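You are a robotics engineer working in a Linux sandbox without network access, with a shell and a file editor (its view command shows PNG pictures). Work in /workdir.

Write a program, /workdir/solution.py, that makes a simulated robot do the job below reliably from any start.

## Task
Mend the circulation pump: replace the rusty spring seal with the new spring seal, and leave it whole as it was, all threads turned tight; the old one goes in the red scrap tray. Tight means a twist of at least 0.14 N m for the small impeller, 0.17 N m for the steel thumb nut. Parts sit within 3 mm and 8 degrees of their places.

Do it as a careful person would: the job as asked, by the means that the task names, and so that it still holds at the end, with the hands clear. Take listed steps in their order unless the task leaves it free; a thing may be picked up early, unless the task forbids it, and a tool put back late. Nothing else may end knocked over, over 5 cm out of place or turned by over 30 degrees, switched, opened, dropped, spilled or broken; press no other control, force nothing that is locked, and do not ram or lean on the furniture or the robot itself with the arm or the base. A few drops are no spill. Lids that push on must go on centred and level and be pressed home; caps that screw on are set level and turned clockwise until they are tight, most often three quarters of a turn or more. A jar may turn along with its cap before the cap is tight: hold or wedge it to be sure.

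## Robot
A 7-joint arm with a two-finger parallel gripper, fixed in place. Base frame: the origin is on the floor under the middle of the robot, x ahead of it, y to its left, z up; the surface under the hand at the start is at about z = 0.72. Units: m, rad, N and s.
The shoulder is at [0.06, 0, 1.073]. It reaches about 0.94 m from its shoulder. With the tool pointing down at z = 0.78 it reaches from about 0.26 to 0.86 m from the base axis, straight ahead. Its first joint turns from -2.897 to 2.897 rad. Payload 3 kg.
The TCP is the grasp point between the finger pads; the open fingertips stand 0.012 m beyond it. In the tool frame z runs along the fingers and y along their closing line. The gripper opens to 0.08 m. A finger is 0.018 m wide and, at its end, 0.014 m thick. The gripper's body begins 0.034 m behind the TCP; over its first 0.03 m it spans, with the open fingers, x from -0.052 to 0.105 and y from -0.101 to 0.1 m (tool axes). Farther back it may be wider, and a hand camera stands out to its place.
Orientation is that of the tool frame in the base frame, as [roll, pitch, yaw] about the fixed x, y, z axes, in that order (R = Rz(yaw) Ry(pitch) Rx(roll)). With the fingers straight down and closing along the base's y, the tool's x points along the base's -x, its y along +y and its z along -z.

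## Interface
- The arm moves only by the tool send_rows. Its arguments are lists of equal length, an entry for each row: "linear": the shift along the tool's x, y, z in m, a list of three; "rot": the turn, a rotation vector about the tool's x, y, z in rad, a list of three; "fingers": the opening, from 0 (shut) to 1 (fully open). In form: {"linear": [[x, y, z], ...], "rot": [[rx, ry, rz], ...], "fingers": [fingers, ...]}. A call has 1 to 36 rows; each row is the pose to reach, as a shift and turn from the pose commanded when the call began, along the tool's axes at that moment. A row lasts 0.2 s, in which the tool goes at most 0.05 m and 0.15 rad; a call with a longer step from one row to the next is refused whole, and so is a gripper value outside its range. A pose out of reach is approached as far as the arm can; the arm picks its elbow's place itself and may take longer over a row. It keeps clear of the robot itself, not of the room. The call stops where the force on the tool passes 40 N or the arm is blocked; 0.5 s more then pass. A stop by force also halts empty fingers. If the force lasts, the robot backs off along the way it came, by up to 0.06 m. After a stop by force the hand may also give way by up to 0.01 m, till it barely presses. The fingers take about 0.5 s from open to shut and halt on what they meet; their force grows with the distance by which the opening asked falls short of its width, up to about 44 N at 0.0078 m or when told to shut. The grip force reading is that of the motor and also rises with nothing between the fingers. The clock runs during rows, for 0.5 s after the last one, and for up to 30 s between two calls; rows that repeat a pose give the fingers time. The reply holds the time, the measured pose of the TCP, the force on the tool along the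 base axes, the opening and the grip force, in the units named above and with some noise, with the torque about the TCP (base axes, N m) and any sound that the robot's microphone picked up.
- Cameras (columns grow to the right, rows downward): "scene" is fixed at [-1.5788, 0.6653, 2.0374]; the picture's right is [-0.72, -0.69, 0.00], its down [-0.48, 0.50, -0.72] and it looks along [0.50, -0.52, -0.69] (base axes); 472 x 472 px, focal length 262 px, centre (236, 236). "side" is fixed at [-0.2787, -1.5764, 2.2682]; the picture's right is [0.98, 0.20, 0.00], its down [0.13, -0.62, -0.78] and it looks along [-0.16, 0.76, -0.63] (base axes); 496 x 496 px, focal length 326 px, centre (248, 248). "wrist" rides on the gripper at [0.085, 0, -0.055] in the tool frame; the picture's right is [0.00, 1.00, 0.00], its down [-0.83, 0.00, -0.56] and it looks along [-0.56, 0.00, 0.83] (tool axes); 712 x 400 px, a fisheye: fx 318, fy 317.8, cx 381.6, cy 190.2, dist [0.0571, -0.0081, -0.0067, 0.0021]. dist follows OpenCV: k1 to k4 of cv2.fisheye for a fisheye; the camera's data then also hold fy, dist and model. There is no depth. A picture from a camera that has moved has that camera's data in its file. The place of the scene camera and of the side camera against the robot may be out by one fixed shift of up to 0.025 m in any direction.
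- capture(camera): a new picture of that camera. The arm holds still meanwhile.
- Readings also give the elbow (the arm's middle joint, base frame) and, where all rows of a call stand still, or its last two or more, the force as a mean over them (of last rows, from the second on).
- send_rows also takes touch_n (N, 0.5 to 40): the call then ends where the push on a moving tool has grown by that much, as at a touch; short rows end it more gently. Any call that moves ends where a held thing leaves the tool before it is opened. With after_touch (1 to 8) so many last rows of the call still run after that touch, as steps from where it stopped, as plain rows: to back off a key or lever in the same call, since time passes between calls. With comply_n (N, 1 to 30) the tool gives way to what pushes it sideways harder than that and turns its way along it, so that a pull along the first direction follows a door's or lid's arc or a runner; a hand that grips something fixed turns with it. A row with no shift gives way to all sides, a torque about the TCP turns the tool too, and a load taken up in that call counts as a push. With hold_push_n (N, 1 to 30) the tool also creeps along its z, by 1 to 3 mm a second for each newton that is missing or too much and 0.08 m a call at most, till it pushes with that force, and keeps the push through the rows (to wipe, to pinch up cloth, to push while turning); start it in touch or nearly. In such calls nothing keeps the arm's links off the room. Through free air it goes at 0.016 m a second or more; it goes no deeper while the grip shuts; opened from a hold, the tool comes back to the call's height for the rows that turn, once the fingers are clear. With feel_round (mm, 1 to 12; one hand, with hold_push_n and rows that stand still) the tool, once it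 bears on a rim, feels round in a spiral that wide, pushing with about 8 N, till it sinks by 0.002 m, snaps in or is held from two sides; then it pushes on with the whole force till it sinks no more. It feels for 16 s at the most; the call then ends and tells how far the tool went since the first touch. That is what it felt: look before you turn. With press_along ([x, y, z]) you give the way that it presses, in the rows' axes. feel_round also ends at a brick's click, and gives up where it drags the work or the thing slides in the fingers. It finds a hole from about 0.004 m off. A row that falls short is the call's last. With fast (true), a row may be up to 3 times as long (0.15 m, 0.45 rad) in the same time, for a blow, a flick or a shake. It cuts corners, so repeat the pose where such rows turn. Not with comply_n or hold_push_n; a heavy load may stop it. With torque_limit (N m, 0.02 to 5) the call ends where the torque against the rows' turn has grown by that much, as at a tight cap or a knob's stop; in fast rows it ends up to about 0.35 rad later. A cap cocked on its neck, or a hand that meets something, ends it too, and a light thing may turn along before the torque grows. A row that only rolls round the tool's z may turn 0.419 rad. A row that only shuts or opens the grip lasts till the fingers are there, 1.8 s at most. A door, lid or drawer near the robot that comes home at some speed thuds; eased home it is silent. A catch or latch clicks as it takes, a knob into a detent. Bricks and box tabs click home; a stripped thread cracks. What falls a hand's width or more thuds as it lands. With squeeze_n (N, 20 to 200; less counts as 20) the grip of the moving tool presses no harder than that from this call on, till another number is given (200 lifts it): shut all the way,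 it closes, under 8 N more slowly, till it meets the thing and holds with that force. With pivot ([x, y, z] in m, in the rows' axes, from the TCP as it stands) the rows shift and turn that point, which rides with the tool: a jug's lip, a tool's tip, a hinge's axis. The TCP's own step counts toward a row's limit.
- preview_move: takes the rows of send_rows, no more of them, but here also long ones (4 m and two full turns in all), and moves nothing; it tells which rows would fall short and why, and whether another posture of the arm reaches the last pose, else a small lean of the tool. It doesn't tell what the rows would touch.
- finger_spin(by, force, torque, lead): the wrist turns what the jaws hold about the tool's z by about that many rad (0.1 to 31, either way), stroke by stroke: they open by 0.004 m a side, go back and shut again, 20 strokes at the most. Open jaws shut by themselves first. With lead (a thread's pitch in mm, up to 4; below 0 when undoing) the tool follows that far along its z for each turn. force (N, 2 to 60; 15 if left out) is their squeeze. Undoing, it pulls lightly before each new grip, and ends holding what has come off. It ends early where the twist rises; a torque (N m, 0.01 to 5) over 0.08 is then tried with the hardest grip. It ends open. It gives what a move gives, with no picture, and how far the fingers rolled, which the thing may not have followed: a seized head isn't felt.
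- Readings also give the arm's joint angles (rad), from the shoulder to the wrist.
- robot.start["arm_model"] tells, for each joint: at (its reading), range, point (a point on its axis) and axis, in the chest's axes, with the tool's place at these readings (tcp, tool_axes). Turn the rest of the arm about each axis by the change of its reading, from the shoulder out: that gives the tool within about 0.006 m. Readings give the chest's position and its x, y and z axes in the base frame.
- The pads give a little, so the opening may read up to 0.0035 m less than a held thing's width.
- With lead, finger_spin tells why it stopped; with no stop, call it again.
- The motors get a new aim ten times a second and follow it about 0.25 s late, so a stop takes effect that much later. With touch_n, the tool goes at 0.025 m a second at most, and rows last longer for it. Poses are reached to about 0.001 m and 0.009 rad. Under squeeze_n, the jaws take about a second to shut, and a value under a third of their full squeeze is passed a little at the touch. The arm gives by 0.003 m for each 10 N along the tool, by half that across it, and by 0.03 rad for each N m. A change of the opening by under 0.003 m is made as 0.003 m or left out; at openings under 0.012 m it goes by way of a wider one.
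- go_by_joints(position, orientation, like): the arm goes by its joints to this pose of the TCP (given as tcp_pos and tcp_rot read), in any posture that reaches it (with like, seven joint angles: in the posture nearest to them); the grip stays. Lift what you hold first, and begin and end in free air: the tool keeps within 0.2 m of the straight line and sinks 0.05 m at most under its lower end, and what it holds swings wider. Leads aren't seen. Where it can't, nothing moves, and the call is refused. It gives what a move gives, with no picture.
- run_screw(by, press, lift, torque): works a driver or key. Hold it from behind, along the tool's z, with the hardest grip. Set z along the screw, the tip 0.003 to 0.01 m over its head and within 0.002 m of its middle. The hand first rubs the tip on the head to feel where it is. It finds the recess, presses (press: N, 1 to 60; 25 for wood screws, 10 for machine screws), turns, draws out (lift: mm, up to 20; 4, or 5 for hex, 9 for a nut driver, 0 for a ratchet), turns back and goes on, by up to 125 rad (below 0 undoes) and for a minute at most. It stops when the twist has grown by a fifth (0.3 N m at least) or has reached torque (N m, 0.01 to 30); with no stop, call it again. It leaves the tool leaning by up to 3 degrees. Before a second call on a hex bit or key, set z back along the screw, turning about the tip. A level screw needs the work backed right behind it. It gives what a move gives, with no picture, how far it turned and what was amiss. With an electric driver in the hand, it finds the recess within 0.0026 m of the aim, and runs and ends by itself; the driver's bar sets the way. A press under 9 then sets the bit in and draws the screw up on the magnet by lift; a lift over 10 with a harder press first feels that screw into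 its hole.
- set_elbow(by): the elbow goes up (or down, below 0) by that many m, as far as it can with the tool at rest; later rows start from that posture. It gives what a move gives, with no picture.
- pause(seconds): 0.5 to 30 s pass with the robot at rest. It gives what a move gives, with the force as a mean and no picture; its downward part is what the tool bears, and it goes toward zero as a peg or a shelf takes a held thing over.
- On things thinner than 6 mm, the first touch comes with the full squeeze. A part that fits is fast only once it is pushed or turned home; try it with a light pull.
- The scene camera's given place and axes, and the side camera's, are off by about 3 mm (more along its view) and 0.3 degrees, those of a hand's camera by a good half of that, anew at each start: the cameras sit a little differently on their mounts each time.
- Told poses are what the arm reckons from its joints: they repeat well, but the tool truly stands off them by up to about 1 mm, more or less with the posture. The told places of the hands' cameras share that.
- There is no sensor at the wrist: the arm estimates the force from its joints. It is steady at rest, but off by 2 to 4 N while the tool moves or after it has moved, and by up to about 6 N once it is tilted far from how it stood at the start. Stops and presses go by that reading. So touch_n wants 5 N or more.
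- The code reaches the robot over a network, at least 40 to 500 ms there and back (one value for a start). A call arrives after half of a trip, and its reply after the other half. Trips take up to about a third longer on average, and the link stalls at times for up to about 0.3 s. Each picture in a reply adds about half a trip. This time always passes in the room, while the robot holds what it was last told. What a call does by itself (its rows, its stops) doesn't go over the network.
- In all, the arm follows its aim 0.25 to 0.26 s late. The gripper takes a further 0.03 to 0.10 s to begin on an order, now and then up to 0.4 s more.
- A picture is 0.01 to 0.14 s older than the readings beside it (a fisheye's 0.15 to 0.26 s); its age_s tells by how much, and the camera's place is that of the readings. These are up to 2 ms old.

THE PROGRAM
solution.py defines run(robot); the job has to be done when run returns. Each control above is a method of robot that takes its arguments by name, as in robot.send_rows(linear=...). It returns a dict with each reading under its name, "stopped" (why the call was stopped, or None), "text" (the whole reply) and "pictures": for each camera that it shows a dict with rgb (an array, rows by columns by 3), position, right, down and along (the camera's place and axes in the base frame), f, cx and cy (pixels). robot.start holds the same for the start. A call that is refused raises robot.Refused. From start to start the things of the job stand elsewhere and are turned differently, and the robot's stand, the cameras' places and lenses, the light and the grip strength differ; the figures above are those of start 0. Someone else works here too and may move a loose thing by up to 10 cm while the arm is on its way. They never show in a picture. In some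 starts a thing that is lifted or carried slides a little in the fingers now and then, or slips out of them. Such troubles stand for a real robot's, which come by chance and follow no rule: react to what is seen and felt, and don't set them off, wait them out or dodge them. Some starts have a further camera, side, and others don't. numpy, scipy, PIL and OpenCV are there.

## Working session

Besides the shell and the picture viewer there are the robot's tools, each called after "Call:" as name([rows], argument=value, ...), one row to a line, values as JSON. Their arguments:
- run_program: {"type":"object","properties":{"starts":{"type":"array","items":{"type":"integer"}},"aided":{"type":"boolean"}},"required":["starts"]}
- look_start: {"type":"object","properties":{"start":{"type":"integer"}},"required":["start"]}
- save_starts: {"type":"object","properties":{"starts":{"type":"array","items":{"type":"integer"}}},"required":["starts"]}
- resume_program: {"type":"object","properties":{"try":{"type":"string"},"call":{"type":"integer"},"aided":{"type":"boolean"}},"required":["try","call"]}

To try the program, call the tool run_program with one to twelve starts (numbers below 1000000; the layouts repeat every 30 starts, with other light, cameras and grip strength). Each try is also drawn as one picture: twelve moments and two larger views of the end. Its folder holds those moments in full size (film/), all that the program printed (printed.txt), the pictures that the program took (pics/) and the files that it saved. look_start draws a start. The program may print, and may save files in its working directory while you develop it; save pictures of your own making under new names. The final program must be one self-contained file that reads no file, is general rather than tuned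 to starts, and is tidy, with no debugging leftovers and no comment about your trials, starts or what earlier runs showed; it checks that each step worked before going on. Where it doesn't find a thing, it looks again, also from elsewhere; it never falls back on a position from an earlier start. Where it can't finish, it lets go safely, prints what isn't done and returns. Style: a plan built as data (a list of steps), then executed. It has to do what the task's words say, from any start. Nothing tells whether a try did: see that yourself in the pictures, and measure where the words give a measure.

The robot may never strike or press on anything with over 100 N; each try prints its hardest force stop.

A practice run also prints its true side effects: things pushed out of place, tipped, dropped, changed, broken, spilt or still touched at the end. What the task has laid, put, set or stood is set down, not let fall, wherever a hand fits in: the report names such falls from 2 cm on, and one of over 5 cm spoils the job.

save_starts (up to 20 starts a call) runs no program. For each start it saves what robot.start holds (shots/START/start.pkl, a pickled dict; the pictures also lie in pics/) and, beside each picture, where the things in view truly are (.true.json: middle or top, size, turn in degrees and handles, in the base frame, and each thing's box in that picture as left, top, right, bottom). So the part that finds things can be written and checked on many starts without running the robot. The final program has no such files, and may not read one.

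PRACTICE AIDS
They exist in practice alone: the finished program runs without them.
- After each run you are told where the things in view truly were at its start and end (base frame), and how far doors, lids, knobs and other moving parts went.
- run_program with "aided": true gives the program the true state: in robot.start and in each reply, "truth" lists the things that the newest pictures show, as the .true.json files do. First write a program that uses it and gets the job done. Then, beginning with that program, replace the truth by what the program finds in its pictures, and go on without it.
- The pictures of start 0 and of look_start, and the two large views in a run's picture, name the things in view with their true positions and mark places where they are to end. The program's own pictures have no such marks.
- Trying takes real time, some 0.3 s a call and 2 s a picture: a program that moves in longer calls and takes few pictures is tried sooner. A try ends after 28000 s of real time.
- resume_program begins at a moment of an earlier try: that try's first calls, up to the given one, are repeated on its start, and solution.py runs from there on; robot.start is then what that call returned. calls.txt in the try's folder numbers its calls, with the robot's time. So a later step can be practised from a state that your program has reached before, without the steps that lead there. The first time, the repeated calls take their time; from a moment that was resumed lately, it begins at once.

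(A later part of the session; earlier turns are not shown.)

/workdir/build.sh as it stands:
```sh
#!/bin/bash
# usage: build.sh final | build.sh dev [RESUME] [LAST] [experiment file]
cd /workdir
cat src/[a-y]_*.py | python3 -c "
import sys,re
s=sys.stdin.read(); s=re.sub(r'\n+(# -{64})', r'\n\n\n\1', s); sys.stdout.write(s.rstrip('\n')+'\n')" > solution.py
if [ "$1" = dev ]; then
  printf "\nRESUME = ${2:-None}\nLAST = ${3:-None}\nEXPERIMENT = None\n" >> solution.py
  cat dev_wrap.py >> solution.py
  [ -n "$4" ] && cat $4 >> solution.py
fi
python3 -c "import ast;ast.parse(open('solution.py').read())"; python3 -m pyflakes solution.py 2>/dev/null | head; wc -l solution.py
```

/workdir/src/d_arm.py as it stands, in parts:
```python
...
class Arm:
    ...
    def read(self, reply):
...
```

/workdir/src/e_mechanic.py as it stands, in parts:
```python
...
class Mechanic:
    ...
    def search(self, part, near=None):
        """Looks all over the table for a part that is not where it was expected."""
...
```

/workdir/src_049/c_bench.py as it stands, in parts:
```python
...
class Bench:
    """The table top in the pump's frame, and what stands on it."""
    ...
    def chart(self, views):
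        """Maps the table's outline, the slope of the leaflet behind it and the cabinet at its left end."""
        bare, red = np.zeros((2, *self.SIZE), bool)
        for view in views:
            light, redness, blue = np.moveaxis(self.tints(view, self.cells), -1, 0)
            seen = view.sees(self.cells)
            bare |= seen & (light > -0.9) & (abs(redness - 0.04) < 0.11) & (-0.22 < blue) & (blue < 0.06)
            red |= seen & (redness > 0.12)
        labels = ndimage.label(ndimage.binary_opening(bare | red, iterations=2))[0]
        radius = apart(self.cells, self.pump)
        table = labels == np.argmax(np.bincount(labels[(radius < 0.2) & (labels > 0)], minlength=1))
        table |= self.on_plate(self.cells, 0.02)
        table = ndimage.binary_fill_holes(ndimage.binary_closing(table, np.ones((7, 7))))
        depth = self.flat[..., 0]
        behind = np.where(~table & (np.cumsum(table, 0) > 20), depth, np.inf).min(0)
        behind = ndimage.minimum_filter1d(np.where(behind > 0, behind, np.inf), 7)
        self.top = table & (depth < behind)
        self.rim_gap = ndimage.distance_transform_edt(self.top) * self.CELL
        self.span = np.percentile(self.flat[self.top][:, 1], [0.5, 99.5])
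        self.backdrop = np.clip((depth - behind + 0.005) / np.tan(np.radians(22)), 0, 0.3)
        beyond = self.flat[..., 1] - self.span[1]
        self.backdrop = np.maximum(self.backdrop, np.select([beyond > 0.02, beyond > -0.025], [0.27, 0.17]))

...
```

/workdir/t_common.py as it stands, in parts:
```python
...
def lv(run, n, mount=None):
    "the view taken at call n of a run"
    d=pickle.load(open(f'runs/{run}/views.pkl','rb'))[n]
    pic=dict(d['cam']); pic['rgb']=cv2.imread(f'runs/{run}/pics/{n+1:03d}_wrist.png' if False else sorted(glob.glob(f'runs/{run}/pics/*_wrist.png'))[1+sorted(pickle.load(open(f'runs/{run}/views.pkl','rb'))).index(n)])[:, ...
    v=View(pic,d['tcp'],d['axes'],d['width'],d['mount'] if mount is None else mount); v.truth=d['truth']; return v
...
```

```bash
cd /workdir; sed -i 's/\] \* 4\]:/] * 2]:/' ex18.py; ./build.sh dev None None ex18.py
```

```text
1683 solution.py
```

Call:
run_program(starts=[31,36,42,47,53,58], aided=true)

```text
start 31: the program ran to its end; ended at 576 s after 273 calls; force stops 7, the hardest at 40 N; side effects: none; picture: runs/050_start31/film.png
truly, at the start (base frame, m): new spring seal middle [0.299, 0.527, 0.728], turned 41.0 degrees; small pump housing middle [0.517, 0.418, 0.828], turned -45.0 degrees; steel thumb nut middle [0.561, 0.462, 0.847], turned -45.0 degrees; steel thumb nut middle [0.463, 0.431, 0.847], turned -45.0 degrees; steel thumb nut middle [0.53, 0.364, 0.847], turned -45.0 degrees; red scrap tray top [0.205, 0.721, 0.724], turned -45.0 degrees
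truly, at the end (base frame, m): new spring seal middle [0.284, 0.582, 0.728], turned 146.0 degrees; small pump housing middle [0.517, 0.418, 0.828], turned -45.0 degrees; steel thumb nut middle [0.379, 0.489, 0.726], turned 134.0 degrees; red scrap tray top [0.201, 0.725, 0.724], turned -46.0 degrees; pump leaflet middle [0.617, 0.67, 0.853], turned -44.0 degrees; red scrap tray middle [0.201, 0.725, 0.735], turned -46.0 degrees
dumped left nut [-41.  27.   4.] [] get left nut: stopped in row 2: the force on the tool passed its limit at 40 N (the readings are from after the stop); the commanded pose is now the measured one
get left nut: stopped in row 2: the force on the tool passed its limit at 40 N (the readings are from after the stop); the commanded pose is now the measured one
get left nut: stopped in row 3: the force on the tool passed its limit at 40 N (the readings are from after the stop); the commanded pose is now the measured one
got it 58 s; tray moved 5
dump left nut: stopped in row 3: the force on the tool passed its limit at 40 N (the readings are from after the stop); the commanded pose is now the measured one
dumped left nut [-38.  29.   4.] [] get left nut: stopped in row 2: the force on the tool passed its limit at 40 N (the readings are from after the stop); the commanded pose is now the measured one
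get left nut: stopped in row 2: the force on the tool passed its limit at 40 N (the readings are from after the stop); the commanded pose is now the measured one
get left nut: stopped in row 3: the force on the tool passed its limit at 40 N (the readings are from after the stop); the commanded pose is now the measured one
got it 31 s; tray moved 3

start 36: the program ran to its end; ended at 491 s after 224 calls; force stops 0; side effects: none; picture: runs/050_start36/film.png
truly, at the start (base frame, m): new spring seal middle [0.338, 0.415, 0.728], turned 102.0 degrees; small pump housing middle [0.553, 0.312, 0.828], turned -45.0 degrees; small impeller middle [0.555, 0.315, 0.823], turned -45.0 degrees; steel thumb nut middle [0.596, 0.356, 0.847], turned -45.0 degrees; steel thumb nut middle [0.498, 0.325, 0.847], turned -45.0 degrees; steel thumb nut middle [0.565, 0.257, 0.847], turned -45.0 degrees; red scrap tray top [0.468, 0.492, 0.724], turned 118.0 degrees
truly, at the end (base frame, m): new spring seal middle [0.422, 0.373, 0.728], turned 102.0 degrees; small pump housing middle [0.553, 0.312, 0.828], turned -45.0 degrees; steel thumb nut middle [0.397, 0.433, 0.726], turned 35.0 degrees; red scrap tray top [0.463, 0.491, 0.724], turned 118.0 degrees; red scrap tray middle [0.463, 0.491, 0.735], turned 118.0 degrees; pump leaflet middle [0.631, 0.631, 0.853], turned -46.0 degrees
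dumped left nut [ 35. -29.   4.] [] got it 174 s; tray moved 4
dumped left nut [-36.  28.   4.] [] got it 123 s; tray moved 3

start 42: the program ran to its end; ended at 544 s after 240 calls; force stops 0; side effects: none; picture: runs/050_start42/film.png
truly, at the start (base frame, m): new spring seal middle [0.609, 0.498, 0.728], turned 111.0 degrees; small pump housing middle [0.623, 0.312, 0.828], turned -45.0 degrees; steel thumb nut middle [0.667, 0.356, 0.847], turned -45.0 degrees; steel thumb nut middle [0.569, 0.325, 0.847], turned -45.0 degrees; steel thumb nut middle [0.636, 0.258, 0.847], turned -45.0 degrees; red scrap tray top [0.476, 0.579, 0.724], turned 9.0 degrees
truly, at the end (base frame, m): new spring seal middle [0.366, 0.502, 0.728], turned 156.0 degrees; small pump housing middle [0.623, 0.312, 0.828], turned -45.0 degrees; steel thumb nut middle [0.544, 0.459, 0.726], turned -89.0 degrees; red scrap tray top [0.469, 0.582, 0.724], turned 8.0 degrees; red scrap tray middle [0.469, 0.582, 0.735], turned 8.0 degrees; pump leaflet middle [0.649, 0.683, 0.853], turned -44.0 degrees
dumped left nut [ 40. -27.   4.] [] got it 194 s; tray moved 4
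dumped left nut [37. 25.  4.] [] got it 150 s; tray moved 3

start 47: the program ran to its end; ended at 460 s after 227 calls; force stops 0; side effects: none; picture: runs/050_start47/film.png
truly, at the start (base frame, m): new spring seal middle [0.551, 0.473, 0.728], turned 119.0 degrees; small pump housing middle [0.588, 0.277, 0.828], turned -45.0 degrees; steel thumb nut middle [0.632, 0.32, 0.847], turned -45.0 degrees; steel thumb nut middle [0.533, 0.289, 0.847], turned -45.0 degrees; steel thumb nut middle [0.601, 0.222, 0.847], turned -45.0 degrees; red scrap tray top [0.354, 0.539, 0.724], turned -107.0 degrees
truly, at the end (base frame, m): new spring seal middle [0.465, 0.516, 0.728], turned 134.0 degrees; small pump housing middle [0.588, 0.277, 0.828], turned -45.0 degrees; steel thumb nut middle [0.533, 0.415, 0.726], turned -37.0 degrees; red scrap tray top [0.352, 0.538, 0.724], turned -107.0 degrees; pump leaflet middle [0.612, 0.637, 0.853], turned -46.0 degrees; red scrap tray middle [0.352, 0.538, 0.735], turned -107.0 degrees
dumped left nut [-38. -31.   4.] [] got it 161 s; tray moved 2
dumped left nut [40. 28.  4.] [] got it 121 s; tray moved 2

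start 53: the program ran to its end; ended at 496 s after 228 calls; force stops 0; side effects: none; picture: runs/050_start53/film.png
truly, at the start (base frame, m): new spring seal middle [0.193, 0.602, 0.728], turned -154.0 degrees; small pump housing middle [0.517, 0.418, 0.828], turned -45.0 degrees; steel thumb nut middle [0.561, 0.462, 0.847], turned -45.0 degrees; steel thumb nut middle [0.463, 0.431, 0.847], turned -45.0 degrees; steel thumb nut middle [0.53, 0.364, 0.847], turned -45.0 degrees; red scrap tray top [0.329, 0.636, 0.724], turned -105.0 degrees
truly, at the end (base frame, m): small pump housing middle [0.517, 0.418, 0.828], turned -45.0 degrees; steel thumb nut middle [0.447, 0.556, 0.726], turned -9.0 degrees; red scrap tray top [0.329, 0.639, 0.724], turned -105.0 degrees; red scrap tray middle [0.329, 0.639, 0.735], turned -105.0 degrees; pump leaflet middle [0.499, 0.818, 0.853], turned -43.0 degrees
dumped left nut [-42. -34.   4.] [] got it 176 s; tray moved 2
dumped left nut [-38. -27.   4.] [] got it 120 s; tray moved 2

start 58: the program ran to its end; ended at 430 s after 216 calls; force stops 0; side effects: none; picture: runs/050_start58/film.png
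truly, at the start (base frame, m): new spring seal middle [0.335, 0.514, 0.728], turned -156.0 degrees; small pump housing middle [0.482, 0.312, 0.828], turned -45.0 degrees; steel thumb nut middle [0.525, 0.356, 0.847], turned -45.0 degrees; steel thumb nut middle [0.427, 0.325, 0.847], turned -45.0 degrees; steel thumb nut middle [0.494, 0.257, 0.847], turned -45.0 degrees; red scrap tray top [0.178, 0.541, 0.724], turned 147.0 degrees; pump leaflet middle [0.467, 0.615, 0.853], turned -42.0 degrees; red scrap tray middle [0.178, 0.541, 0.735], turned 147.0 degrees
truly, at the end (base frame, m): new spring seal middle [0.385, 0.424, 0.728], turned -141.0 degrees; small pump housing middle [0.482, 0.312, 0.828], turned -45.0 degrees; steel thumb nut middle [0.351, 0.374, 0.726], turned 114.0 degrees; red scrap tray top [0.175, 0.539, 0.724], turned 147.0 degrees; red scrap tray middle [0.175, 0.539, 0.735], turned 147.0 degrees; pump leaflet middle [0.467, 0.615, 0.853], turned -42.0 degrees
dumped left nut [-38.  32.   4.] [] got it 145 s; tray moved 1
dumped left nut [ 36. -29.   4.] [] got it 119 s; tray moved 2
```

```bash
cd /workdir; grep -n -B9 -A3 "passed its limit" runs/050_start31/log.txt | grep -v "!!" | cut -c1-210 | head -120
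```

```text
224- 140  294.5     . 5r d[-0.9,0.6,-0.0] rz0.40 f0 {'touch_n': 10} -> [212.7,711.9,749.4] w0.0 g26 F[-1, 1, 3] Tz-0.03 J7 1.70
225- 141  296.1     . 5r d[-0.6,0.9,-0.0] rz-0.40 f0 {'touch_n': 10} -> [211.9,713.7,749.1] w0.0 g26 F[-2, 1, 2] Tz-0.03 J7 1.34
226- 142  297.8     . 5r d[-0.9,0.6,-0.0] rz0.40 f0 {'touch_n': 10} -> [212.7,714.8,749.4] w0.0 g26 F[-3, 0, 5] Tz-0.02 J7 1.70
227- 143  299.4     . 5r d[-0.6,0.9,-0.0] rz-0.40 f0 {'touch_n': 10} -> [212.0,715.8,749.4] w0.0 g26 F[-3, -1, 3] Tz0.06 J7 1.35
228- 144  301.0     . 5r d[-0.9,0.6,-0.0] rz0.40 f0 {'touch_n': 10} -> [212.5,716.6,749.5] w0.0 g25 F[1, -1, 3] Tz-0.02 J7 1.71
229- 145  302.6     . 5r d[-0.6,0.9,-0.0] rz-0.40 f0 {'touch_n': 10} -> [212.5,718.0,749.2] w0.0 g26 F[-2, 1, 6] Tz0.02 J7 1.34
230- 146  304.2     . 5r d[-0.9,0.6,-0.0] rz0.40 f0 {'touch_n': 10} -> [212.3,718.8,749.3] w0.0 g26 F[-2, 0, 4] Tz-0.15 J7 1.70
231- 147  305.9     . 5r d[-0.6,0.9,-0.0] rz-0.40 f0 {'touch_n': 10} -> [211.9,720.2,749.5] w0.0 g26 F[-2, -1, 5] Tz-0.10 J7 1.34
232- 148  307.5     . 5r d[-0.9,0.6,-0.0] rz0.40 f0 {'touch_n': 10} -> [212.5,720.7,749.4] w0.0 g26 F[-2, 1, 3] Tz-0.01 J7 1.70
233: 149  308.5     . 3r d[0.0,0.0,-61.1] rz0.00 f0  -> [213.0,717.7,755.7] w0.0 g0 F[-2, -1, 0] Tz-0.07 J7 1.70 STOP stopped in row 2: the force on the tool passed its limit at 40 N (the 
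236- 149  308.5 > pick_out left nut
237- 149  308.5   > pick_up left nut
238- 149  308.5     > choose_hand left nut
241- 149  308.5   > search left nut
242: 150  310.0     . 4r d[0.6,-1.6,-114.7] rz-0.00 f0  -> [215.5,709.8,764.0] w0.0 g0 F[-1, 0, 0] Tz-0.11 J7 1.70 STOP stopped in row 2: the force on the tool passed its limit at 40 N (the 
245- 150  310.0 > pick_out left nut
246- 150  310.0   > pick_up left nut
247- 150  310.0     > choose_hand left nut
250- 150  310.0   > search left nut
251: 151  311.4     . 3r d[0.9,-1.0,-65.3] rz-0.00 f0  -> [218.3,703.6,777.4] w0.0 g0 F[-3, -1, 0] Tz0.06 J7 1.70 STOP stopped in row 3: the force on the tool passed its limit at 40 N (the 
254- 151  311.4 > pick_out left nut
255- 151  311.4   > pick_up left nut
256- 151  311.4     > choose_hand left nut
--
307- 175  369.8     > draw_in left nut
308- 175  369.8 ==== dump left nut
309- 175  369.8 > search_tray left nut
310- 176  371.5   . 4r d[-0.0,-0.0,-135.3] rz-0.00 f17  -> [209.7,717.9,875.4] w23.8 g27 F[-2, -1, -1] Tz-0.10 J7 0.83
311- 177  373.8   . 8r d[27.4,9.4,-65.1] rz0.73 f17  -> [198.4,691.3,940.0] w23.8 g27 F[-2, 2, 1] Tz0.04 J7 1.42
312- 178  373.8   picture
313- 178  373.8 > choose_hand left nut
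314- 178  373.8 < choose_hand uv [-39.9,473.9,33.5] yaw 78 tilt 0
315- 179  377.6 . 13r d[-14.1,55.8,61.8] rz-1.35 f17  -> [155.4,726.7,877.2] w23.8 g27 F[-4, -1, 0] Tz0.03 J7 0.32
316: 180  378.6 . 4r d[0.1,-0.1,77.9] rz-0.00 f17  -> [156.5,726.1,849.0] w23.8 g28 F[-2, 0, 1] Tz-0.06 J7 0.33 STOP stopped in row 3: the force on the tool passed its limit at 40 N (the 
317- 180  378.6 > search_tray left nut
318- 181  379.8   . 2r d[-0.2,0.0,-28.4] rz-0.00 f17  -> [156.1,726.9,877.6] w23.8 g27 F[-1, 1, 1] Tz0.06 J7 0.32
319- 182  383.0   . 13r d[52.3,-15.9,-63.2] rz1.35 f17  -> [198.1,691.8,941.4] w23.8 g27 F[-2, 1, 0] Tz0.08 J7 1.41
--
417- 238  512.0     . 5r d[-0.9,0.6,0.0] rz0.40 f0 {'touch_n': 10} -> [212.8,710.4,749.4] w0.0 g26 F[-2, 1, 4] Tz-0.06 J7 1.68
418- 239  513.6     . 5r d[-0.6,0.9,0.0] rz-0.40 f0 {'touch_n': 10} -> [212.7,711.6,749.4] w0.0 g27 F[-2, 1, 3] Tz-0.06 J7 1.32
419- 240  515.2     . 5r d[-0.9,0.6,0.0] rz0.40 f0 {'touch_n': 10} -> [212.9,712.9,749.4] w0.0 g27 F[-2, 2, 3] Tz0.01 J7 1.67
420- 241  516.9     . 5r d[-0.6,0.9,0.0] rz-0.40 f0 {'touch_n': 10} -> [212.3,714.3,749.4] w0.0 g27 F[-2, 0, 3] Tz0.01 J7 1.31
421- 242  518.5     . 5r d[-0.9,0.6,0.0] rz0.40 f0 {'touch_n': 10} -> [213.0,715.0,749.3] w0.0 g27 F[-3, 2, 6] Tz-0.15 J7 1.67
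422- 243  520.1     . 5r d[-0.6,0.9,0.0] rz-0.40 f0 {'touch_n': 10} -> [212.9,716.1,749.3] w0.0 g26 F[0, 1, 3] Tz0.07 J7 1.31
423- 244  521.7     . 5r d[-0.9,0.6,0.0] rz0.40 f0 {'touch_n': 10} -> [212.7,717.2,749.3] w0.0 g26 F[-4, 0, 5] Tz-0.05 J7 1.67
424- 245  523.4     . 5r d[-0.6,0.9,0.0] rz-0.40 f0 {'touch_n': 10} -> [212.6,718.4,749.5] w0.0 g26 F[-1, 0, 4] Tz-0.04 J7 1.31
425- 246  525.0     . 5r d[-0.9,0.6,0.0] rz0.40 f0 {'touch_n': 10} -> [213.1,719.2,749.4] w0.0 g26 F[-3, 1, 3] Tz-0.07 J7 1.67
426: 247  526.0     . 3r d[0.0,0.0,-60.8] rz-0.00 f0  -> [212.6,716.3,756.6] w0.0 g0 F[-2, 2, 0] Tz0.07 J7 1.67 STOP stopped in row 2: the force on the tool passed its limit at 40 N (the 
429- 247  526.0 > pick_out left nut
430- 247  526.0   > pick_up left nut
431- 247  526.0     > choose_hand left nut
432- 247  526.0     < choose_hand uv [-33.4,401.9,7.0] yaw -179 tilt 0
433: 248  527.4     . 4r d[0.8,-1.2,-113.9] rz-0.00 f0  -> [214.5,711.5,761.7] w0.0 g0 F[-1, 1, 1] Tz0.10 J7 1.67 STOP stopped in row 2: the force on the tool passed its limit at 40 N (the 
436- 248  527.4 > pick_out left nut
437- 248  527.4   > pick_up left nut
438- 248  527.4     > choose_hand left nut
439- 248  527.4     < choose_hand uv [-33.4,401.9,7.0] yaw -180 tilt 0
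440: 249  529.0     . 3r d[1.3,-1.7,-68.3] rz-0.00 f0  -> [218.1,708.9,805.4] w0.0 g0 F[-2, -3, 4] Tz0.05 J7 1.66 STOP stopped in row 3: the force on the tool passed its limit at 40 N (the 
443- 249  529.0 > pick_out left nut
444- 249  529.0   > pick_up left nut
445- 249  529.0     > choose_hand left nut
```

View /workdir/runs/050_start31/film.png

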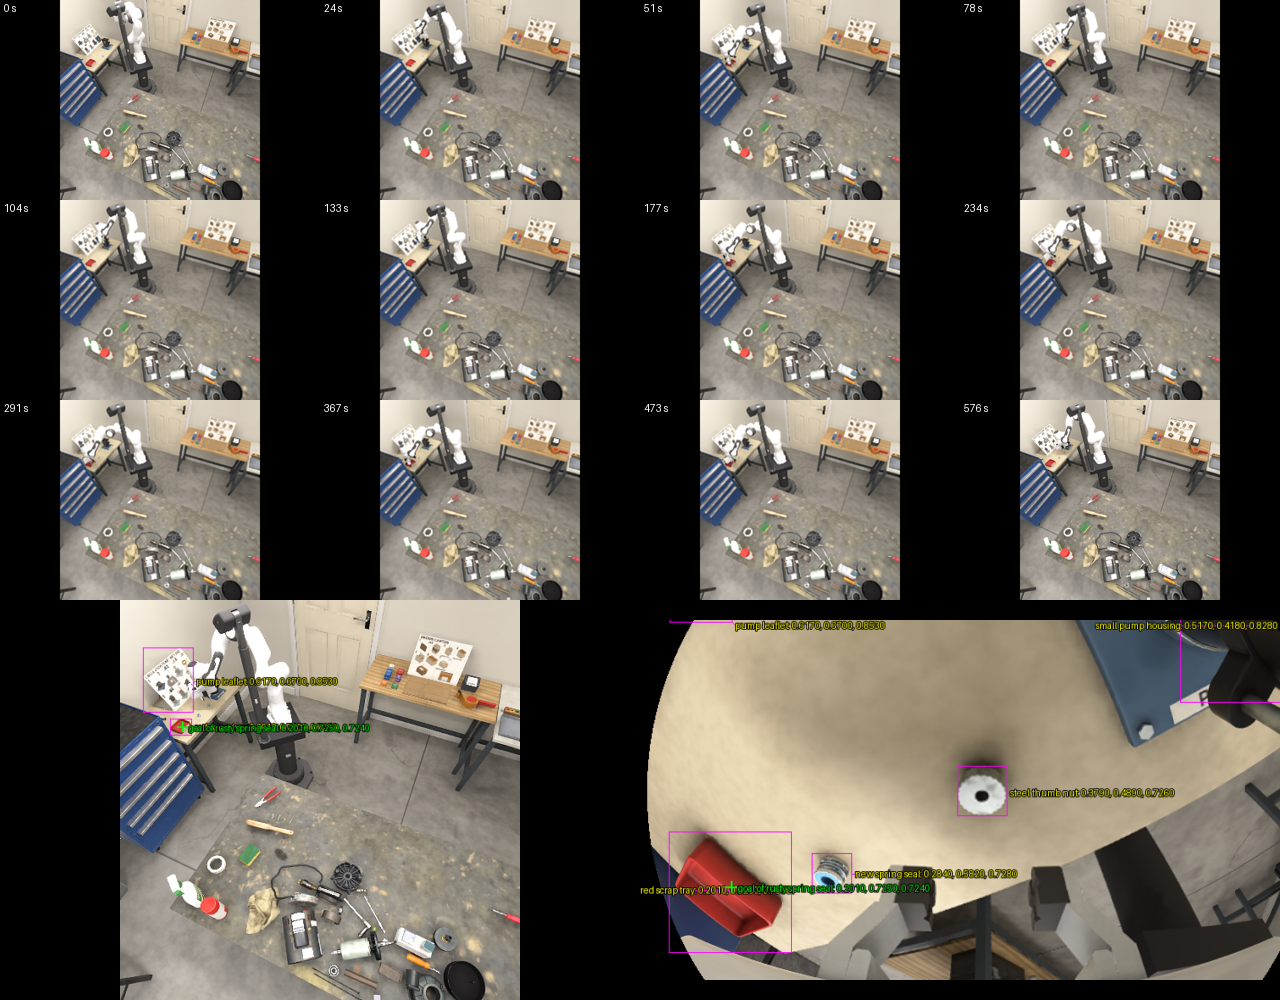

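```bash
cd /workdir; grep -h "< survey" runs/050_start*/log.txt runs/046_start*/log.txt | cut -c1-260; grep -n -E "plan_drag|choose_hand uv" runs/050_start31/log.txt | cut -c1-200 | sed -n 1,30p; ls runs/050_start31/pics | head -60 | tr '\n' ' '; cat layouts.txt | head -40
```

```text
  15   23.9 < survey pump [519.6,420.4,720.4] 45.1 mount [0.6,2.3,1.8,-1.0,-0.1,3.6] span [-209.0,565.0] tray [-8.5,436.0,0.0] seal [-80.5,231.2,0.0] housing spot [56.0,136.0,0.0]
  15   25.0 < survey pump [555.5,314.7,720.5] 45.1 mount [0.9,1.0,-3.0,-2.3,-1.4,0.4] span [-209.0,544.0] tray [64.6,186.7,0.0] seal [-82.6,225.1,0.0] housing spot [56.0,-128.0,0.0]
  15   27.2 < survey pump [625.6,314.9,720.3] 45.0 mount [0.3,-0.2,0.5,1.5,-3.5,2.5] span [-209.0,541.0] tray [82.2,293.5,0.0] seal [118.1,142.0,0.0] housing spot [-52.0,136.0,0.0]
  15   22.5 < survey pump [590.1,278.9,720.3] 45.2 mount [-1.6,-0.8,0.0,0.6,-1.8,4.0] span [-209.0,544.0] tray [17.1,351.4,0.0] seal [110.3,164.2,0.0] housing spot [-52.0,136.0,0.0]
  15   25.6 < survey pump [519.9,420.6,720.5] 45.0 mount [0.9,0.4,0.7,0.0,0.7,-0.2] span [-209.0,541.0] tray [18.1,287.1,0.0] seal [-102.6,360.0,0.0] housing spot [-52.0,136.0,0.0]
  15   22.0 < survey pump [483.5,314.8,720.2] 45.0 mount [-0.6,0.5,-1.9,1.5,1.0,1.5] span [-209.0,544.0] tray [-57.3,378.0,0.0] seal [35.3,246.1,0.0] housing spot [128.0,-80.0,0.0]
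  15   24.6 < survey pump [625.1,315.3,720.4] 45.1 mount [0.6,0.6,0.2,1.0,-1.0,2.8] span [-209.0,544.0] tray [82.3,293.0,0.0] seal [118.5,141.2,0.0] housing spot [-52.0,136.0,0.0]
  15   26.0 < survey pump [660.9,420.3,720.1] 45.1 mount [1.5,-0.3,0.4,-1.0,0.9,2.0] span [-209.0,544.0] tray [-40.0,370.0,0.0] seal [-48.3,215.2,0.0] housing spot [-64.0,-128.0,0.0]
  15   24.4 < survey pump [555.6,385.4,720.1] 45.2 mount [2.2,0.9,1.0,-3.0,-0.0,3.2] span [-209.0,541.0] tray [69.5,306.5,0.0] seal [-76.2,200.9,0.0] housing spot [-52.0,-128.0,0.0]
  15   25.5 < survey pump [625.3,244.3,720.0] 45.1 mount [0.4,0.6,-2.7,2.1,0.9,3.8] span [-209.0,544.0] tray [26.1,332.6,0.0] seal [22.4,180.7,0.0] housing spot [-52.0,-128.0,0.0]
  15   23.6 < survey pump [591.1,420.0,721.1] 45.1 mount [1.7,0.3,-1.9,1.1,-3.4,0.6] span [-209.0,541.0] tray [-50.4,201.4,0.0] seal [82.0,183.4,0.0] housing spot [-52.0,-128.0,0.0]
  15   25.9 < survey pump [589.9,421.3,720.1] 45.2 mount [0.3,0.5,-1.6,-0.3,-1.0,0.1] span [-209.0,541.0] tray [39.5,321.1,0.0] seal [67.9,191.7,0.0] housing spot [-52.0,-128.0,0.0]
23:  15   23.9     < choose_hand uv [-80.5,231.2,0.0] yaw -71 tilt 0
30:  18   29.7     < choose_hand uv [-79.7,230.6,0.0] yaw -65 tilt 0
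36:  20   31.6     < choose_hand uv [-79.7,230.8,0.0] yaw -65 tilt 0
47:  25   39.5   < choose_hand uv [-8.5,426.0,4.0] yaw 40 tilt 0
54:  29   46.1   < choose_hand uv [-10.0,424.5,4.0] yaw 40 tilt 0
102:  69  140.5 < choose_hand uv [-36.0,394.7,33.5] yaw 0 tilt 0
118:  76  151.8     < choose_hand uv [-35.7,393.7,7.0] yaw 90 tilt 0
128:  78  166.3     < choose_hand uv [-10.6,424.7,4.0] yaw 48 tilt 0
136:  82  173.5     < choose_hand uv [-10.1,424.5,4.0] yaw 48 tilt 0
147:  87  183.3     < choose_hand uv [-52.0,280.0,0.0] yaw 48 tilt 0
154:  91  188.3     < choose_hand uv [-52.0,280.0,0.0] yaw 48 tilt 0
165:  97  207.5     < choose_hand uv [-35.4,394.3,7.0] yaw 90 tilt 0
182: 103  218.6     > plan_drag left nut
184: 103  218.6       < choose_hand uv [-35.0,399.0,13.5] yaw 0 tilt 0
186: 103  218.6       < choose_hand uv [-5.2,423.6,7.0] yaw 45 tilt 0
187: 103  218.6     < plan_drag aside [-3.5,3.5,25.0] way [0.0,42.0,0.0]
267: 154  314.6     > plan_drag left nut
269: 154  314.6       < choose_hand uv [-5.4,425.3,13.5] yaw 45 tilt 0
271: 154  314.6       < choose_hand uv [-8.4,430.5,7.0] yaw 45 tilt 0
272: 154  314.6     < plan_drag aside [0.0,0.0,25.0] way [-5.8,1.6,0.0]
292: 167  346.9     < choose_hand uv [-8.0,429.7,4.0] yaw 42 tilt 0
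299: 170  360.3     < choose_hand uv [-8.4,429.8,4.0] yaw 42 tilt 0
314: 178  373.8 < choose_hand uv [-39.9,473.9,33.5] yaw 78 tilt 0
322: 183  383.0 < choose_hand uv [-39.5,400.2,33.5] yaw -0 tilt 0
348: 193  406.3     > plan_drag left nut
350: 193  406.3       < choose_hand uv [-36.0,403.1,13.5] yaw 0 tilt 0
352: 193  406.3       < choose_hand uv [-33.7,401.1,7.0] yaw 0 tilt 0
353: 193  406.3     < plan_drag aside [0.0,5.0,25.0] way [3.0,5.2,0.0]
381: 207  448.2     > plan_drag left nut
383: 207  448.2       < choose_hand uv [-33.4,401.9,13.5] yaw 0 tilt 0
000_scene.json 000_scene.png 000_side.json 000_side.png 000_wrist.json 000_wrist.png 001_wrist.json 001_wrist.png 003_wrist.json 003_wrist.png 006_wrist.json 006_wrist.png 008_wrist.json 008_wrist.png 011_wrist.json 011_wrist.png 013_wrist.json 013_wrist.png 023_wrist.json 023_wrist.png 025_wrist.json 025_wrist.png 031_wrist.json 031_wrist.png 036_wrist.json 036_wrist.png 044_wrist.json 044_wrist.png 090_wrist.json 090_wrist.png 098_wrist.json 098_wrist.png 101_wrist.json 101_wrist.png 105_wrist.json 105_wrist.png 111_wrist.json 111_wrist.png 116_wrist.json 116_wrist.png 123_wrist.json 123_wrist.png 128_wrist.json 128_wrist.png 130_wrist.json 130_wrist.png 187_wrist.json 187_wrist.png 202_wrist.json 202_wrist.png 205_wrist.json 205_wrist.png 211_wrist.json 211_wrist.png 214_wrist.json 214_wrist.png 219_wrist.json 219_wrist.png 228_wrist.json 228_wrist.png 023_start30 022_start1 022_start2 023_start33 022_start4 023_start35 022_start6 023_start37 023_start38 023_start39 022_start10 023_start41 023_start42 023_start43 022_start14 022_start15 023_start46 023_start47 022_start18 022_start20 019_start21 022_start22 023_start23 019_start25 022_start26 019_start29
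```

```bash
cd /workdir; grep -H "< survey" runs/0[2-5]*_start*/log.txt | sed -E 's/.*runs\/([0-9]+_start[0-9]+).*span (\[[^]]*\]) tray (\[[^]]*\]).*/\2 \3 \1/' | sort | awk '{c[$1]++; t[$1]=t[$1] " " $2 $3} END {for (k in c) print k, c[k], substr(t[k],1,200)}' | sort; cat t_common.py; sed -n 1,30p t41.py
```

```text
[-203.0,544.0] 3  [26.3,333.0,0.0]023_start35 [45.0,159.5,0.0]028_start80 [59.0,349.9,0.0]030_start52
[-206.0,535.0] 1  [78.7,273.8,0.0]022_start4
[-206.0,541.0] 4  [42.3,358.3,0.0]024_start70 [44.5,158.7,0.0]022_start20 [83.9,293.9,0.0]029_start89 [83.9,294.7,0.0]030_start89
[-206.0,544.0] 1  [-22.0,389.5,0.0]034_start90
[-206.0,553.0] 1  [-10.0,437.5,0.0]026_start79
[-209.0,541.0] 45  [-11.3,375.4,0.0]049_start33 [-11.6,374.7,0.0]023_start33 [-33.0,171.1,0.0]023_start37 [-46.7,338.4,0.0]022_start2 [-50.0,201.2,0.0]023_start38 [-50.4,201.4,0.0]046_start38 [-50.4,201.4,0.0]048_start
[-209.0,544.0] 42  [-10.9,375.2,0.0]024_start63 [-20.5,389.5,0.0]024_start60 [-22.0,389.5,0.0]023_start30 [-32.2,170.7,0.0]024_start67 [-40.0,370.0,0.0]046_start16 [-47.8,338.2,0.0]024_start62 [-49.5,201.3,0.0]047_star
[-209.0,547.0] 1  [-40.0,370.0,0.0]023_start46
[-209.0,559.0] 2  [-8.5,436.0,0.0]031_start49 [-8.5,436.0,0.0]034_start91
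[-209.0,562.0] 3  [-10.0,436.0,0.0]021_start1 [-10.0,436.0,0.0]024_start61 [-22.0,389.5,0.0]020_start0
[-209.0,565.0] 2  [-10.0,436.0,0.0]022_start1 [-8.5,436.0,0.0]050_start31
[-212.0,541.0] 1  [-40.8,369.3,0.0]026_start76
[-212.0,547.0] 2  [44.7,158.2,0.0]020_start20 [69.7,306.7,0.0]020_start18
import glob, pickle, numpy as np, cv2, time
import vw
src=''.join(open(f).read() for f in sorted(glob.glob('src/[a-y]_*.py')))
exec(compile(src,'main','exec'),globals())
def mk(p, mount=np.zeros(6)):
    if isinstance(p,str): p=vw.load(p)
    v=View(p,np.array(p['tcp_pos']),Rotation.from_euler('xyz',p['tcp_rot']).as_matrix(),p.get('width',0.08),np.array(mount)); v.truth=p.get('truth'); return v
def draw(v,shape,pose,half=60,scale=4,g=0.6,txt=''):
    pts,_,_=outline(v,shape,np.array(pose,float)); c=v.pixels(np.array(pose[:3])+UP*max(d.top for d in shape)/2); x0,y0=int(c[0])-half,int(c[1])-half
    x0=int(np.clip(x0,-390,700)); y0=int(np.clip(y0,-390,390))
    im=cv2.copyMakeBorder(np.ascontiguousarray(v.picture['rgb'][:,:,::-1]),400,400,400,400,0)[y0+400:y0+400+2*half,x0+400:x0+400+2*half]
    im=vw.gamma(cv2.resize(im,(int(2*half*scale),)*2,interpolation=cv2.INTER_CUBIC),g)
    for a,b in (v.pixels(pts)-[x0,y0]+.5)*scale-.5: cv2.circle(im,(int(round(a*8)),int(round(b*8))),7,(0,0,255),-1,cv2.LINE_AA,3)
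    im=im[::-1,::-1].copy(); cv2.putText(im,txt,(4,16),0,.5,(255,0,255),2); return im

def lv(run, n, mount=None):
    "the view taken at call n of a run"
    d=pickle.load(open(f'runs/{run}/views.pkl','rb'))[n]
    pic=dict(d['cam']); pic['rgb']=cv2.imread(f'runs/{run}/pics/{n+1:03d}_wrist.png' if False else sorted(glob.glob(f'runs/{run}/pics/*_wrist.png'))[1+sorted(pickle.load(open(f'runs/{run}/views.pkl','rb'))).index(n)])[:,:,::-1]
    v=View(pic,d['tcp'],d['axes'],d['width'],d['mount'] if mount is None else mount); v.truth=d['truth']; return v
def calls(run): return sorted(pickle.load(open(f'runs/{run}/views.pkl','rb')))
def show(v,s=1,g=.8): return vw.gamma(cv2.resize(np.ascontiguousarray(v.picture['rgb'][::-1,::-1,::-1]),None,fx=s,fy=s),g)
def state(r,index=None):
    st=pickle.load(open(f'runs/{r}/states.pkl','rb')); s=st[max(st) if index is None else index]
    m=Mechanic.__new__(Mechanic); m.mount,m.hold,m.shunned=s["mount"],None,[]; m.arm=Arm.__new__(Arm); vars(m.arm).update(s['arm'])
    b=m.bench=Bench.__new__(Bench); vars(b).update(st[1]['bench']); b.tray=s['bench']['tray']
    b.flat=b.CORNER+b.CELL*np.stack([*np.indices(b.SIZE),np.zeros(b.SIZE)],-1); b.cells=placed(b.pump,b.flat)
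    m.parts={n:Part(KINDS[n],**p) for n,p in s['parts'].items()}; b.parts=list(m.parts.values())
    return m
from t_common import *
import sys, collections
runs=[r.split('/')[1] for r in sorted(glob.glob('runs/0[234]*/states.pkl')) if r.split('/')[1]>='023']
rng=np.random.default_rng(int(sys.argv[1]))
IDX={'left nut':20,'new seal':15,'wear ring':18}
def can(m,part):
    f=m.bench.foot(part)
    try: m.choose_hand(part,[f,f+0.003*UP],[0.0,1.0],m.TILTS); return True
    except Cramped: return False
res=collections.defaultdict(list)
for r in runs[int(sys.argv[1])::2]:
    for name,idx in IDX.items():
        try: m=state(r,idx)
        except KeyError: continue
        b=m.bench; p=m.parts[name]; k=p.kind
        for zone in ('tray','jig'):
            n=tries=0
            while n<(6 if name=="left nut" else 2) and (tries:=tries+1)<200:
                if zone=='tray': xy=placed(b.tray,[*(rng.uniform(-1,1,2)*(TRAY_HALF-0.004-k.footprint)),0])
                else: xy=placed(b.pump,[*rng.uniform(-0.11,0.11,2),0])
                if apart(xy,b.pump)<0.049+k.footprint or b.lookup(b.rim_gap,xy)<0.01: continue
                if zone=='jig' and b.in_tray(xy,k.footprint): continue
                if any(o is not p and not o.fitted and o.pose is not None and apart(o.pose,xy)<o.kind.footprint+k.footprint for o in b.parts): continue
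                n+=1; p.pose=np.array([*xy[:2],b.support(xy),0]); m.shunned=[]
                a=can(m,p); d=a; t=time.time(); why=0; L=0
                if not a:
                    try: L=np.linalg.norm(m.plan_drag(p)[3]); d=True
                    except Cramped as e:
                        import traceback; why=traceback.extract_tb(e.__traceback__)[1].line.startswith('goal')
                res[name,zone].append([a,d,time.time()-t,L,why,*np.round(1000*local(b.tray if zone=='tray' else b.pump,xy)[:2])])
```

```bash
cd /workdir; cat src/b_vision.py
```

```text
# ---------------------------------------------------------------- pictures

class View:
    """A wrist picture that is read at points of the room."""

    def __init__(self, picture, tcp, axes, opening, mount):
        self.picture, self.tcp, self.axes, self.opening = picture, tcp, axes, opening
        log = np.log(np.asarray(picture["rgb"], np.float32) + 12)
        # Channels: lightness, redness, blueness.
        mix = np.float32([[1 / 3, 1 / 3, 1 / 3], [1, -1, 0], [-0.5, -0.5, 1]])
        self.colour = cv2.GaussianBlur(log @ mix.T, (0, 0), 0.9)
        self.slopes = [cv2.Sobel(self.colour, cv2.CV_32F, *way, scale=1 / 8) for way in ((1, 0), (0, 1))]
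        self.set_mount(mount)

    def set_mount(self, mount):
        """Corrects the camera's told place by a shift and a turn in its own axes."""
        told = np.array([self.picture[key] for key in ("right", "down", "along")], float)
        self.eye = np.asarray(self.picture["position"], float) + mount[:3] @ told
        self.frame = Rotation.from_rotvec(mount[3:]).as_matrix() @ told

    def pixels(self, points):
        lens = self.picture
        x, y, z = np.moveaxis((points - self.eye) @ self.frame.T, -1, 0)
        radius = np.hypot(x, y) + 1e-12
        angle = np.minimum(np.arctan2(radius, z), 1.4)
        bent = angle * np.polyval([*lens["dist"][::-1], 1], angle ** 2) / radius
        return np.stack([lens["cx"] + lens["f"] * bent * x, lens["cy"] + lens["fy"] * bent * y], -1)

    def sees(self, points):
        """Which points lie inside the picture and are not behind the fingers."""
        pixels, lens = self.pixels(points), self.picture
        seen = ((pixels > 2) & (pixels < np.array(self.colour.shape[1::-1]) - 3)).all(-1)
        seen &= np.hypot(pixels[..., 0] - lens["cx"], pixels[..., 1] - lens["cy"]) < 1.14 * lens["f"]
        eye = (self.eye - self.tcp) @ self.axes
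        ray = (points - self.eye) @ self.axes + 1e-9
        for low, high in hand_boxes(self.opening)[:5]:
            a, b = (low - eye) / ray, (high - eye) / ray
            enter, leave = np.minimum(a, b).max(-1), np.maximum(a, b).min(-1)
            seen &= (enter > leave) | (enter > 0.99) | (leave < 0)
        return seen

    @staticmethod
    def sample(image, pixels):
        count = pixels.size // 2
        rows = np.resize(pixels.astype(np.float32), (count // 1024 + 1, 1024, 2))
        values = cv2.remap(image, rows, None, cv2.INTER_LINEAR).reshape(-1, 3)
        return values[:count].reshape(*pixels.shape[:-1], 3)

    def colours(self, points):
        return self.sample(self.colour, self.pixels(points))

    def edges(self, points, tangents):
        """How fast the colour changes across and along the given lines."""
        pixels = self.pixels(points)
        way = self.pixels(points + 1e-4 * tangents) - pixels
        way /= np.linalg.norm(way, axis=-1, keepdims=True) + 1e-12
        dx, dy = (self.sample(slope, pixels) for slope in self.slopes)
        across, along = dx * way[..., 1:] - dy * way[..., :1], dx * way[..., :1] + dy * way[..., 1:]
        return np.linalg.norm(across, axis=-1), np.linalg.norm(along, axis=-1)


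def hidden(points, eye, shape, pose):
    """Which points have the shape between them and the eye."""
    points = local(pose, points)
    ray = local(pose, eye) - points
    covered = np.zeros(points.shape[:-1], bool)
    for drum in shape:
        ends = [np.clip((z - points[..., 2]) / ray[..., 2], 0, 1) for z in (drum.bottom + 3e-4, drum.top - 3e-4)]
        low, high = np.minimum(*ends), np.maximum(*ends)
        offset, flat = [drum.x, drum.y] - points[..., :2], ray[..., :2]
        nearest = np.clip((offset * flat).sum(-1) / ((flat ** 2).sum(-1) + 1e-12), low, high)
        gap = np.linalg.norm(offset - nearest[..., None] * flat, axis=-1)
        covered |= (high > low) & (gap < drum.radius - 3e-4)
    return covered


def outline(view, shape, pose):
    """Points and tangents of the rims and flanks that the view shows of a shape."""
    points, tangents, eye = [], [], local(pose, view.eye)
    for drum in (drum for drum in shape if tipped(pose) or not drum.plain):
        middle = np.array([drum.x, drum.y, 0])
        near_end = drum.top if eye[2] > drum.bottom else drum.bottom
        for radius, z in ((drum.radius, drum.top), (drum.radius, drum.bottom), (drum.bore, near_end)):
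            angles = np.linspace(0, 2 * np.pi, int(min(radius / 2.5e-4, 90)), endpoint=False)
            points.append(middle + radius * heading(angles) + z * UP)
            tangents.append(heading(angles + np.pi / 2))
        dx, dy, _ = eye - middle
        if np.hypot(dx, dy) > 1.5 * drum.radius:
            heights = np.arange(drum.bottom + 0.001, drum.top, 0.002)[:, None] * UP
            for side in (-1, 1):
                angle = np.arctan2(dy, dx) + side * np.arccos(drum.radius / np.hypot(dx, dy))
                points.append(middle + drum.radius * heading(angle) + heights)
                tangents.append(np.tile(UP, (len(heights), 1)))
    points, tangents = placed(pose, np.concatenate(points)), np.concatenate(tangents) @ axes_of(pose).T
    facing = ~hidden(points, view.eye, shape, pose)
    shown = facing & view.sees(points)
    return points[shown], tangents[shown], shown.sum() / max(facing.sum(), 1)


def fit(view, shape, pose, reach, free="xy", turn=0.1):
    """Slides the outline of a shape onto the picture's edges.

    free names the entries of the pose that may change (w is the yaw), by about reach or turn.
    Gives the best pose and how well it matches, from 0 (not at all) to 1.
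    """
    pose = np.array(pose, float)
    columns = ["xyzw".index(name) for name in free]
    span = np.array([reach, reach, reach, turn])
    while True:
        points, tangents, share = outline(view, shape, pose)
        if share < 0.4:
            return pose, 0.0
        if span[0] < 2e-4:
            across, along = view.edges(points, tangents)
            return pose, float(np.mean((across ** 2 - along ** 2) / (across ** 2 + along ** 2 + 4e-4)))
        count = max(2, int(np.ceil(span[0] / 9e-4)))
        steps = np.zeros(((2 * count + 1) ** len(free), 4))
        steps[:, columns] = np.indices([2 * count + 1] * len(free)).reshape(len(free), -1).T - count
        steps *= span / count
        cos, sin = np.cos(steps[:, None, 3:]), np.sin(steps[:, None, 3:])

        def turned(vectors):
            level = vectors * [1, 1, 0]
            return vectors + (cos - 1) * level + sin * np.cross(UP, level)

        moved = pose[:3] + steps[:, None, :3] + turned(points - pose[:3])
        across, along = view.edges(moved, turned(tangents))
        pose[:4] += steps[np.argmax(np.sqrt(np.maximum(across - 0.5 * along, 0) + 0.01).sum(1))]
        span = span / count * 0.8


def fit_fallen(view, shape, pose, reach):
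    """The same for a shape that may have to be turned a little, too."""
    return fit(view, shape, fit(view, shape, pose, reach)[0], 0.0018, "xyw", 0.13)


def floor_grid(centre, half, cell, z):
    """A level square of points about a centre."""
    steps = np.arange(-half, half + cell / 2, cell)
    x, y = np.meshgrid(centre[0] + steps, centre[1] + steps, indexing="ij")
    return np.stack([x, y, np.full_like(x, z)], -1)


def ramp(values, zero, one):
    return np.clip((values - zero) / (one - zero), 0, 1)


def ring_mean(image, inner, outer, cell):
    """The mean of a map over a ring about each cell."""
    count = int(np.ceil(outer / cell))
    radius = cell * np.hypot(*np.mgrid[-count:count + 1, -count:count + 1])
    ring = ((radius >= inner) & (radius <= outer)).astype(np.float32)
    return cv2.filter2D(image.astype(np.float32), -1, ring / ring.sum(), borderType=cv2.BORDER_CONSTANT)


def peaks(score, size, count):
    """The indices of the highest local maxima of a map."""
    where = np.argwhere(score == ndimage.maximum_filter(score, size))
    return [tuple(index) for index in where[np.argsort(-score[tuple(where.T)])[:count]]]


def spot_pump(view, level):
    """Looks for a black drum with three grey nuts over a blue plate. Gives a rough pose and a score."""
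    cell = 0.003
    usual = np.median(view.colour[40:-80, 150:-100].reshape(-1, 3), axis=0)

    def layer(height):
        points = floor_grid(view.tcp, 0.66, cell, level + height)
        light, red, blue = np.moveaxis(view.colours(points) - usual, -1, 0)
        return points, light, red, blue, view.sees(points)

    _, light, red, blue, seen = layer(0.007)
    plate = ring_mean(seen * ramp(blue, 0.2, 0.45), 0.04, 0.09, cell)
    _, light, red, blue, seen = layer(0.122)
    black = np.where(seen, ramp(light, -0.6, -1.0) * ramp(blue, 0.55, 0.35), 0.5)
    drum = ring_mean(black, 0.018, 0.04, cell) * np.minimum(plate / 0.16, 1)
    drum *= 1 - ring_mean(black * seen, 0.075, 0.1, cell)
    points, light, red, blue, seen = layer(0.134)
    grey = np.where(seen, ramp(light, -0.8, -0.4) * ramp(blue, -0.04, 0.06) * ramp(blue, 0.5, 0.35), 0.3)
    nut = ring_mean(grey, 0, 0.01, cell) - 0.6 * ring_mean(grey, 0.016, 0.022, cell)
    best, yaws = (None, 0.0), np.radians(np.arange(-180, 180, 2.0))
    near = np.indices((9, 9)).reshape(2, -1).T - 4
    arms = np.rint(heading(yaws[:, None] + STUD_ANGLES)[..., :2] * 0.058 / cell).astype(int)
    for peak in peaks(drum, 15, 4):
        centres = np.clip(peak + near, 21, len(nut) - 22)
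        at = centres[:, None, None] + arms
        score = nut[at[..., 0], at[..., 1]].mean(-1) * drum[tuple(centres.T)][:, None]
        i, j = np.unravel_index(np.argmax(score), score.shape)
        if score[i, j] > best[1]:
            best = np.array([*points[tuple(centres[i])][:2], level, yaws[j]]), float(score[i, j])
    return best


def calibrate(views, pump):
    """Finds the pump's pose and the camera's mounting error from the nuts in several views.

    Gives both, and the largest miss of a well-seen nut in pixels.
    """
    tops = np.c_[STUDS, [0.134] * 3]
    mount = np.zeros(6)
    for reach in (0.012, 0.002):
        sightings = []
        for view in views:
            view.set_mount(mount)
            for stud, top in enumerate(placed(pump, tops)):
                pose, match = fit(view, NUT.shape, [*(top - 0.013 * UP), 0], reach)
                if match > 0.3:
                    sightings.append((view, stud, view.pixels(pose[:3] + 0.013 * UP)))

        def misses(unknown):
            guess = placed(np.array([*unknown[:2], pump[2], unknown[2]]), tops)
            for view in views:
                view.set_mount(unknown[3:])
            off = [view.pixels(guess[stud]) - pixel for view, stud, pixel in sightings]
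            return np.r_[np.ravel(off), unknown[3:6] / 0.004, unknown[6:] / 0.006]

        found = least_squares(misses, np.r_[pump[[0, 1, 3]], mount], loss="soft_l1", x_scale=0.001).x
        pump, mount = np.array([*found[:2], pump[2], found[2]]), found[3:]
    off = np.linalg.norm(misses(found)[:-6].reshape(-1, 2), axis=1)
    return pump, mount, off
```

```bash
cd /workdir; cat > t43.py <<'EOF'
from t_common import *
import sys
runs=sorted({r.split('/')[1] for r in glob.glob('runs/0[2-5]*/states.pkl')}|{'050_start31'})
runs=[r for r in runs if r>='022']
import re
ims=[]
for r in runs:
    txt=open(f'runs/{r}/log.txt').read()
    mm=re.search(r'< survey pump \[(.*?)\] (\S+) mount \[(.*?)\] span (\S+)',txt)
    if not mm: continue
    pump=np.array([*np.array(mm[1].split(','),float)/1000,np.radians(float(mm[2]))]); mount=np.array(mm[3].split(','),float)/1000
    head=txt[:txt.index('touch_n')]; cs=[int(l.split()[0]) for l in head.split('\n') if l.strip().endswith('picture')][-5:]
    try: vs=[lv(r,c,mount) for c in cs]
    except Exception as e: print(r,'skip',e); continue
    vs=[vs[1],vs[0]]+vs[2:]
    b=Bench(pump,vs)
    print(r,mm[4],np.round(b.span*1000),flush=True)
    if r in('050_start31','034_start91','050_start36'): ims.append(np.uint8(b.top*120+np.clip(b.backdrop*400,0,130)))
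cv2.imwrite('v/span.png',np.vstack(ims))
EOF
python3 - <<'EOF'
def sub(path, old, new):
    s = open(path).read(); assert s.count(old) == 1, (path, old, s.count(old)); open(path, "w").write(s.replace(old, new))
sub("/workdir/src/c_bench.py", '''        self.top = table & (depth < behind)
        self.rim_gap = ndimage.distance_transform_edt(self.top) * self.CELL
        self.span = np.percentile(self.flat[self.top][:, 1], [0.5, 99.5])
        self.backdrop = np.clip((depth - behind + 0.005) / np.tan(np.radians(22)), 0, 0.3)
        beyond = self.flat[..., 1] - self.span[1]
''', '''        self.span = np.percentile(self.flat[table & bare & (depth < behind)][:, 1], [0.5, 99.5])
        beyond = self.flat[..., 1] - self.span[1]
        self.top = table & (depth < behind) & (beyond < 0.01)
        self.rim_gap = ndimage.distance_transform_edt(self.top) * self.CELL
        self.backdrop = np.clip((depth - behind + 0.005) / np.tan(np.radians(22)), 0, 0.3)
''')
EOF
time python3 t43.py > t43.txt; awk '{print $2,$3,$4,$5}' t43.txt | sort | uniq -c
```

```text
      1 [-203.0,544.0] [-203. 541.] 
      1 [-206.0,535.0] [-209. 535.] 
      1 [-206.0,541.0] [-209. 541.] 
     14 [-209.0,541.0] [-209. 541.] 
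      2 [-209.0,541.0] [-209. 542.] 
      4 [-209.0,541.0] [-209. 544.] 
     14 [-209.0,544.0] [-209. 544.] 
      1 [-209.0,547.0] [-209. 547.] 
      1 [-209.0,559.0] [-209. 538.] 
      2 [-209.0,565.0] [-209. 538.] 
real	0m40.999s
user	0m28.673s
sys	0m0.768s
```

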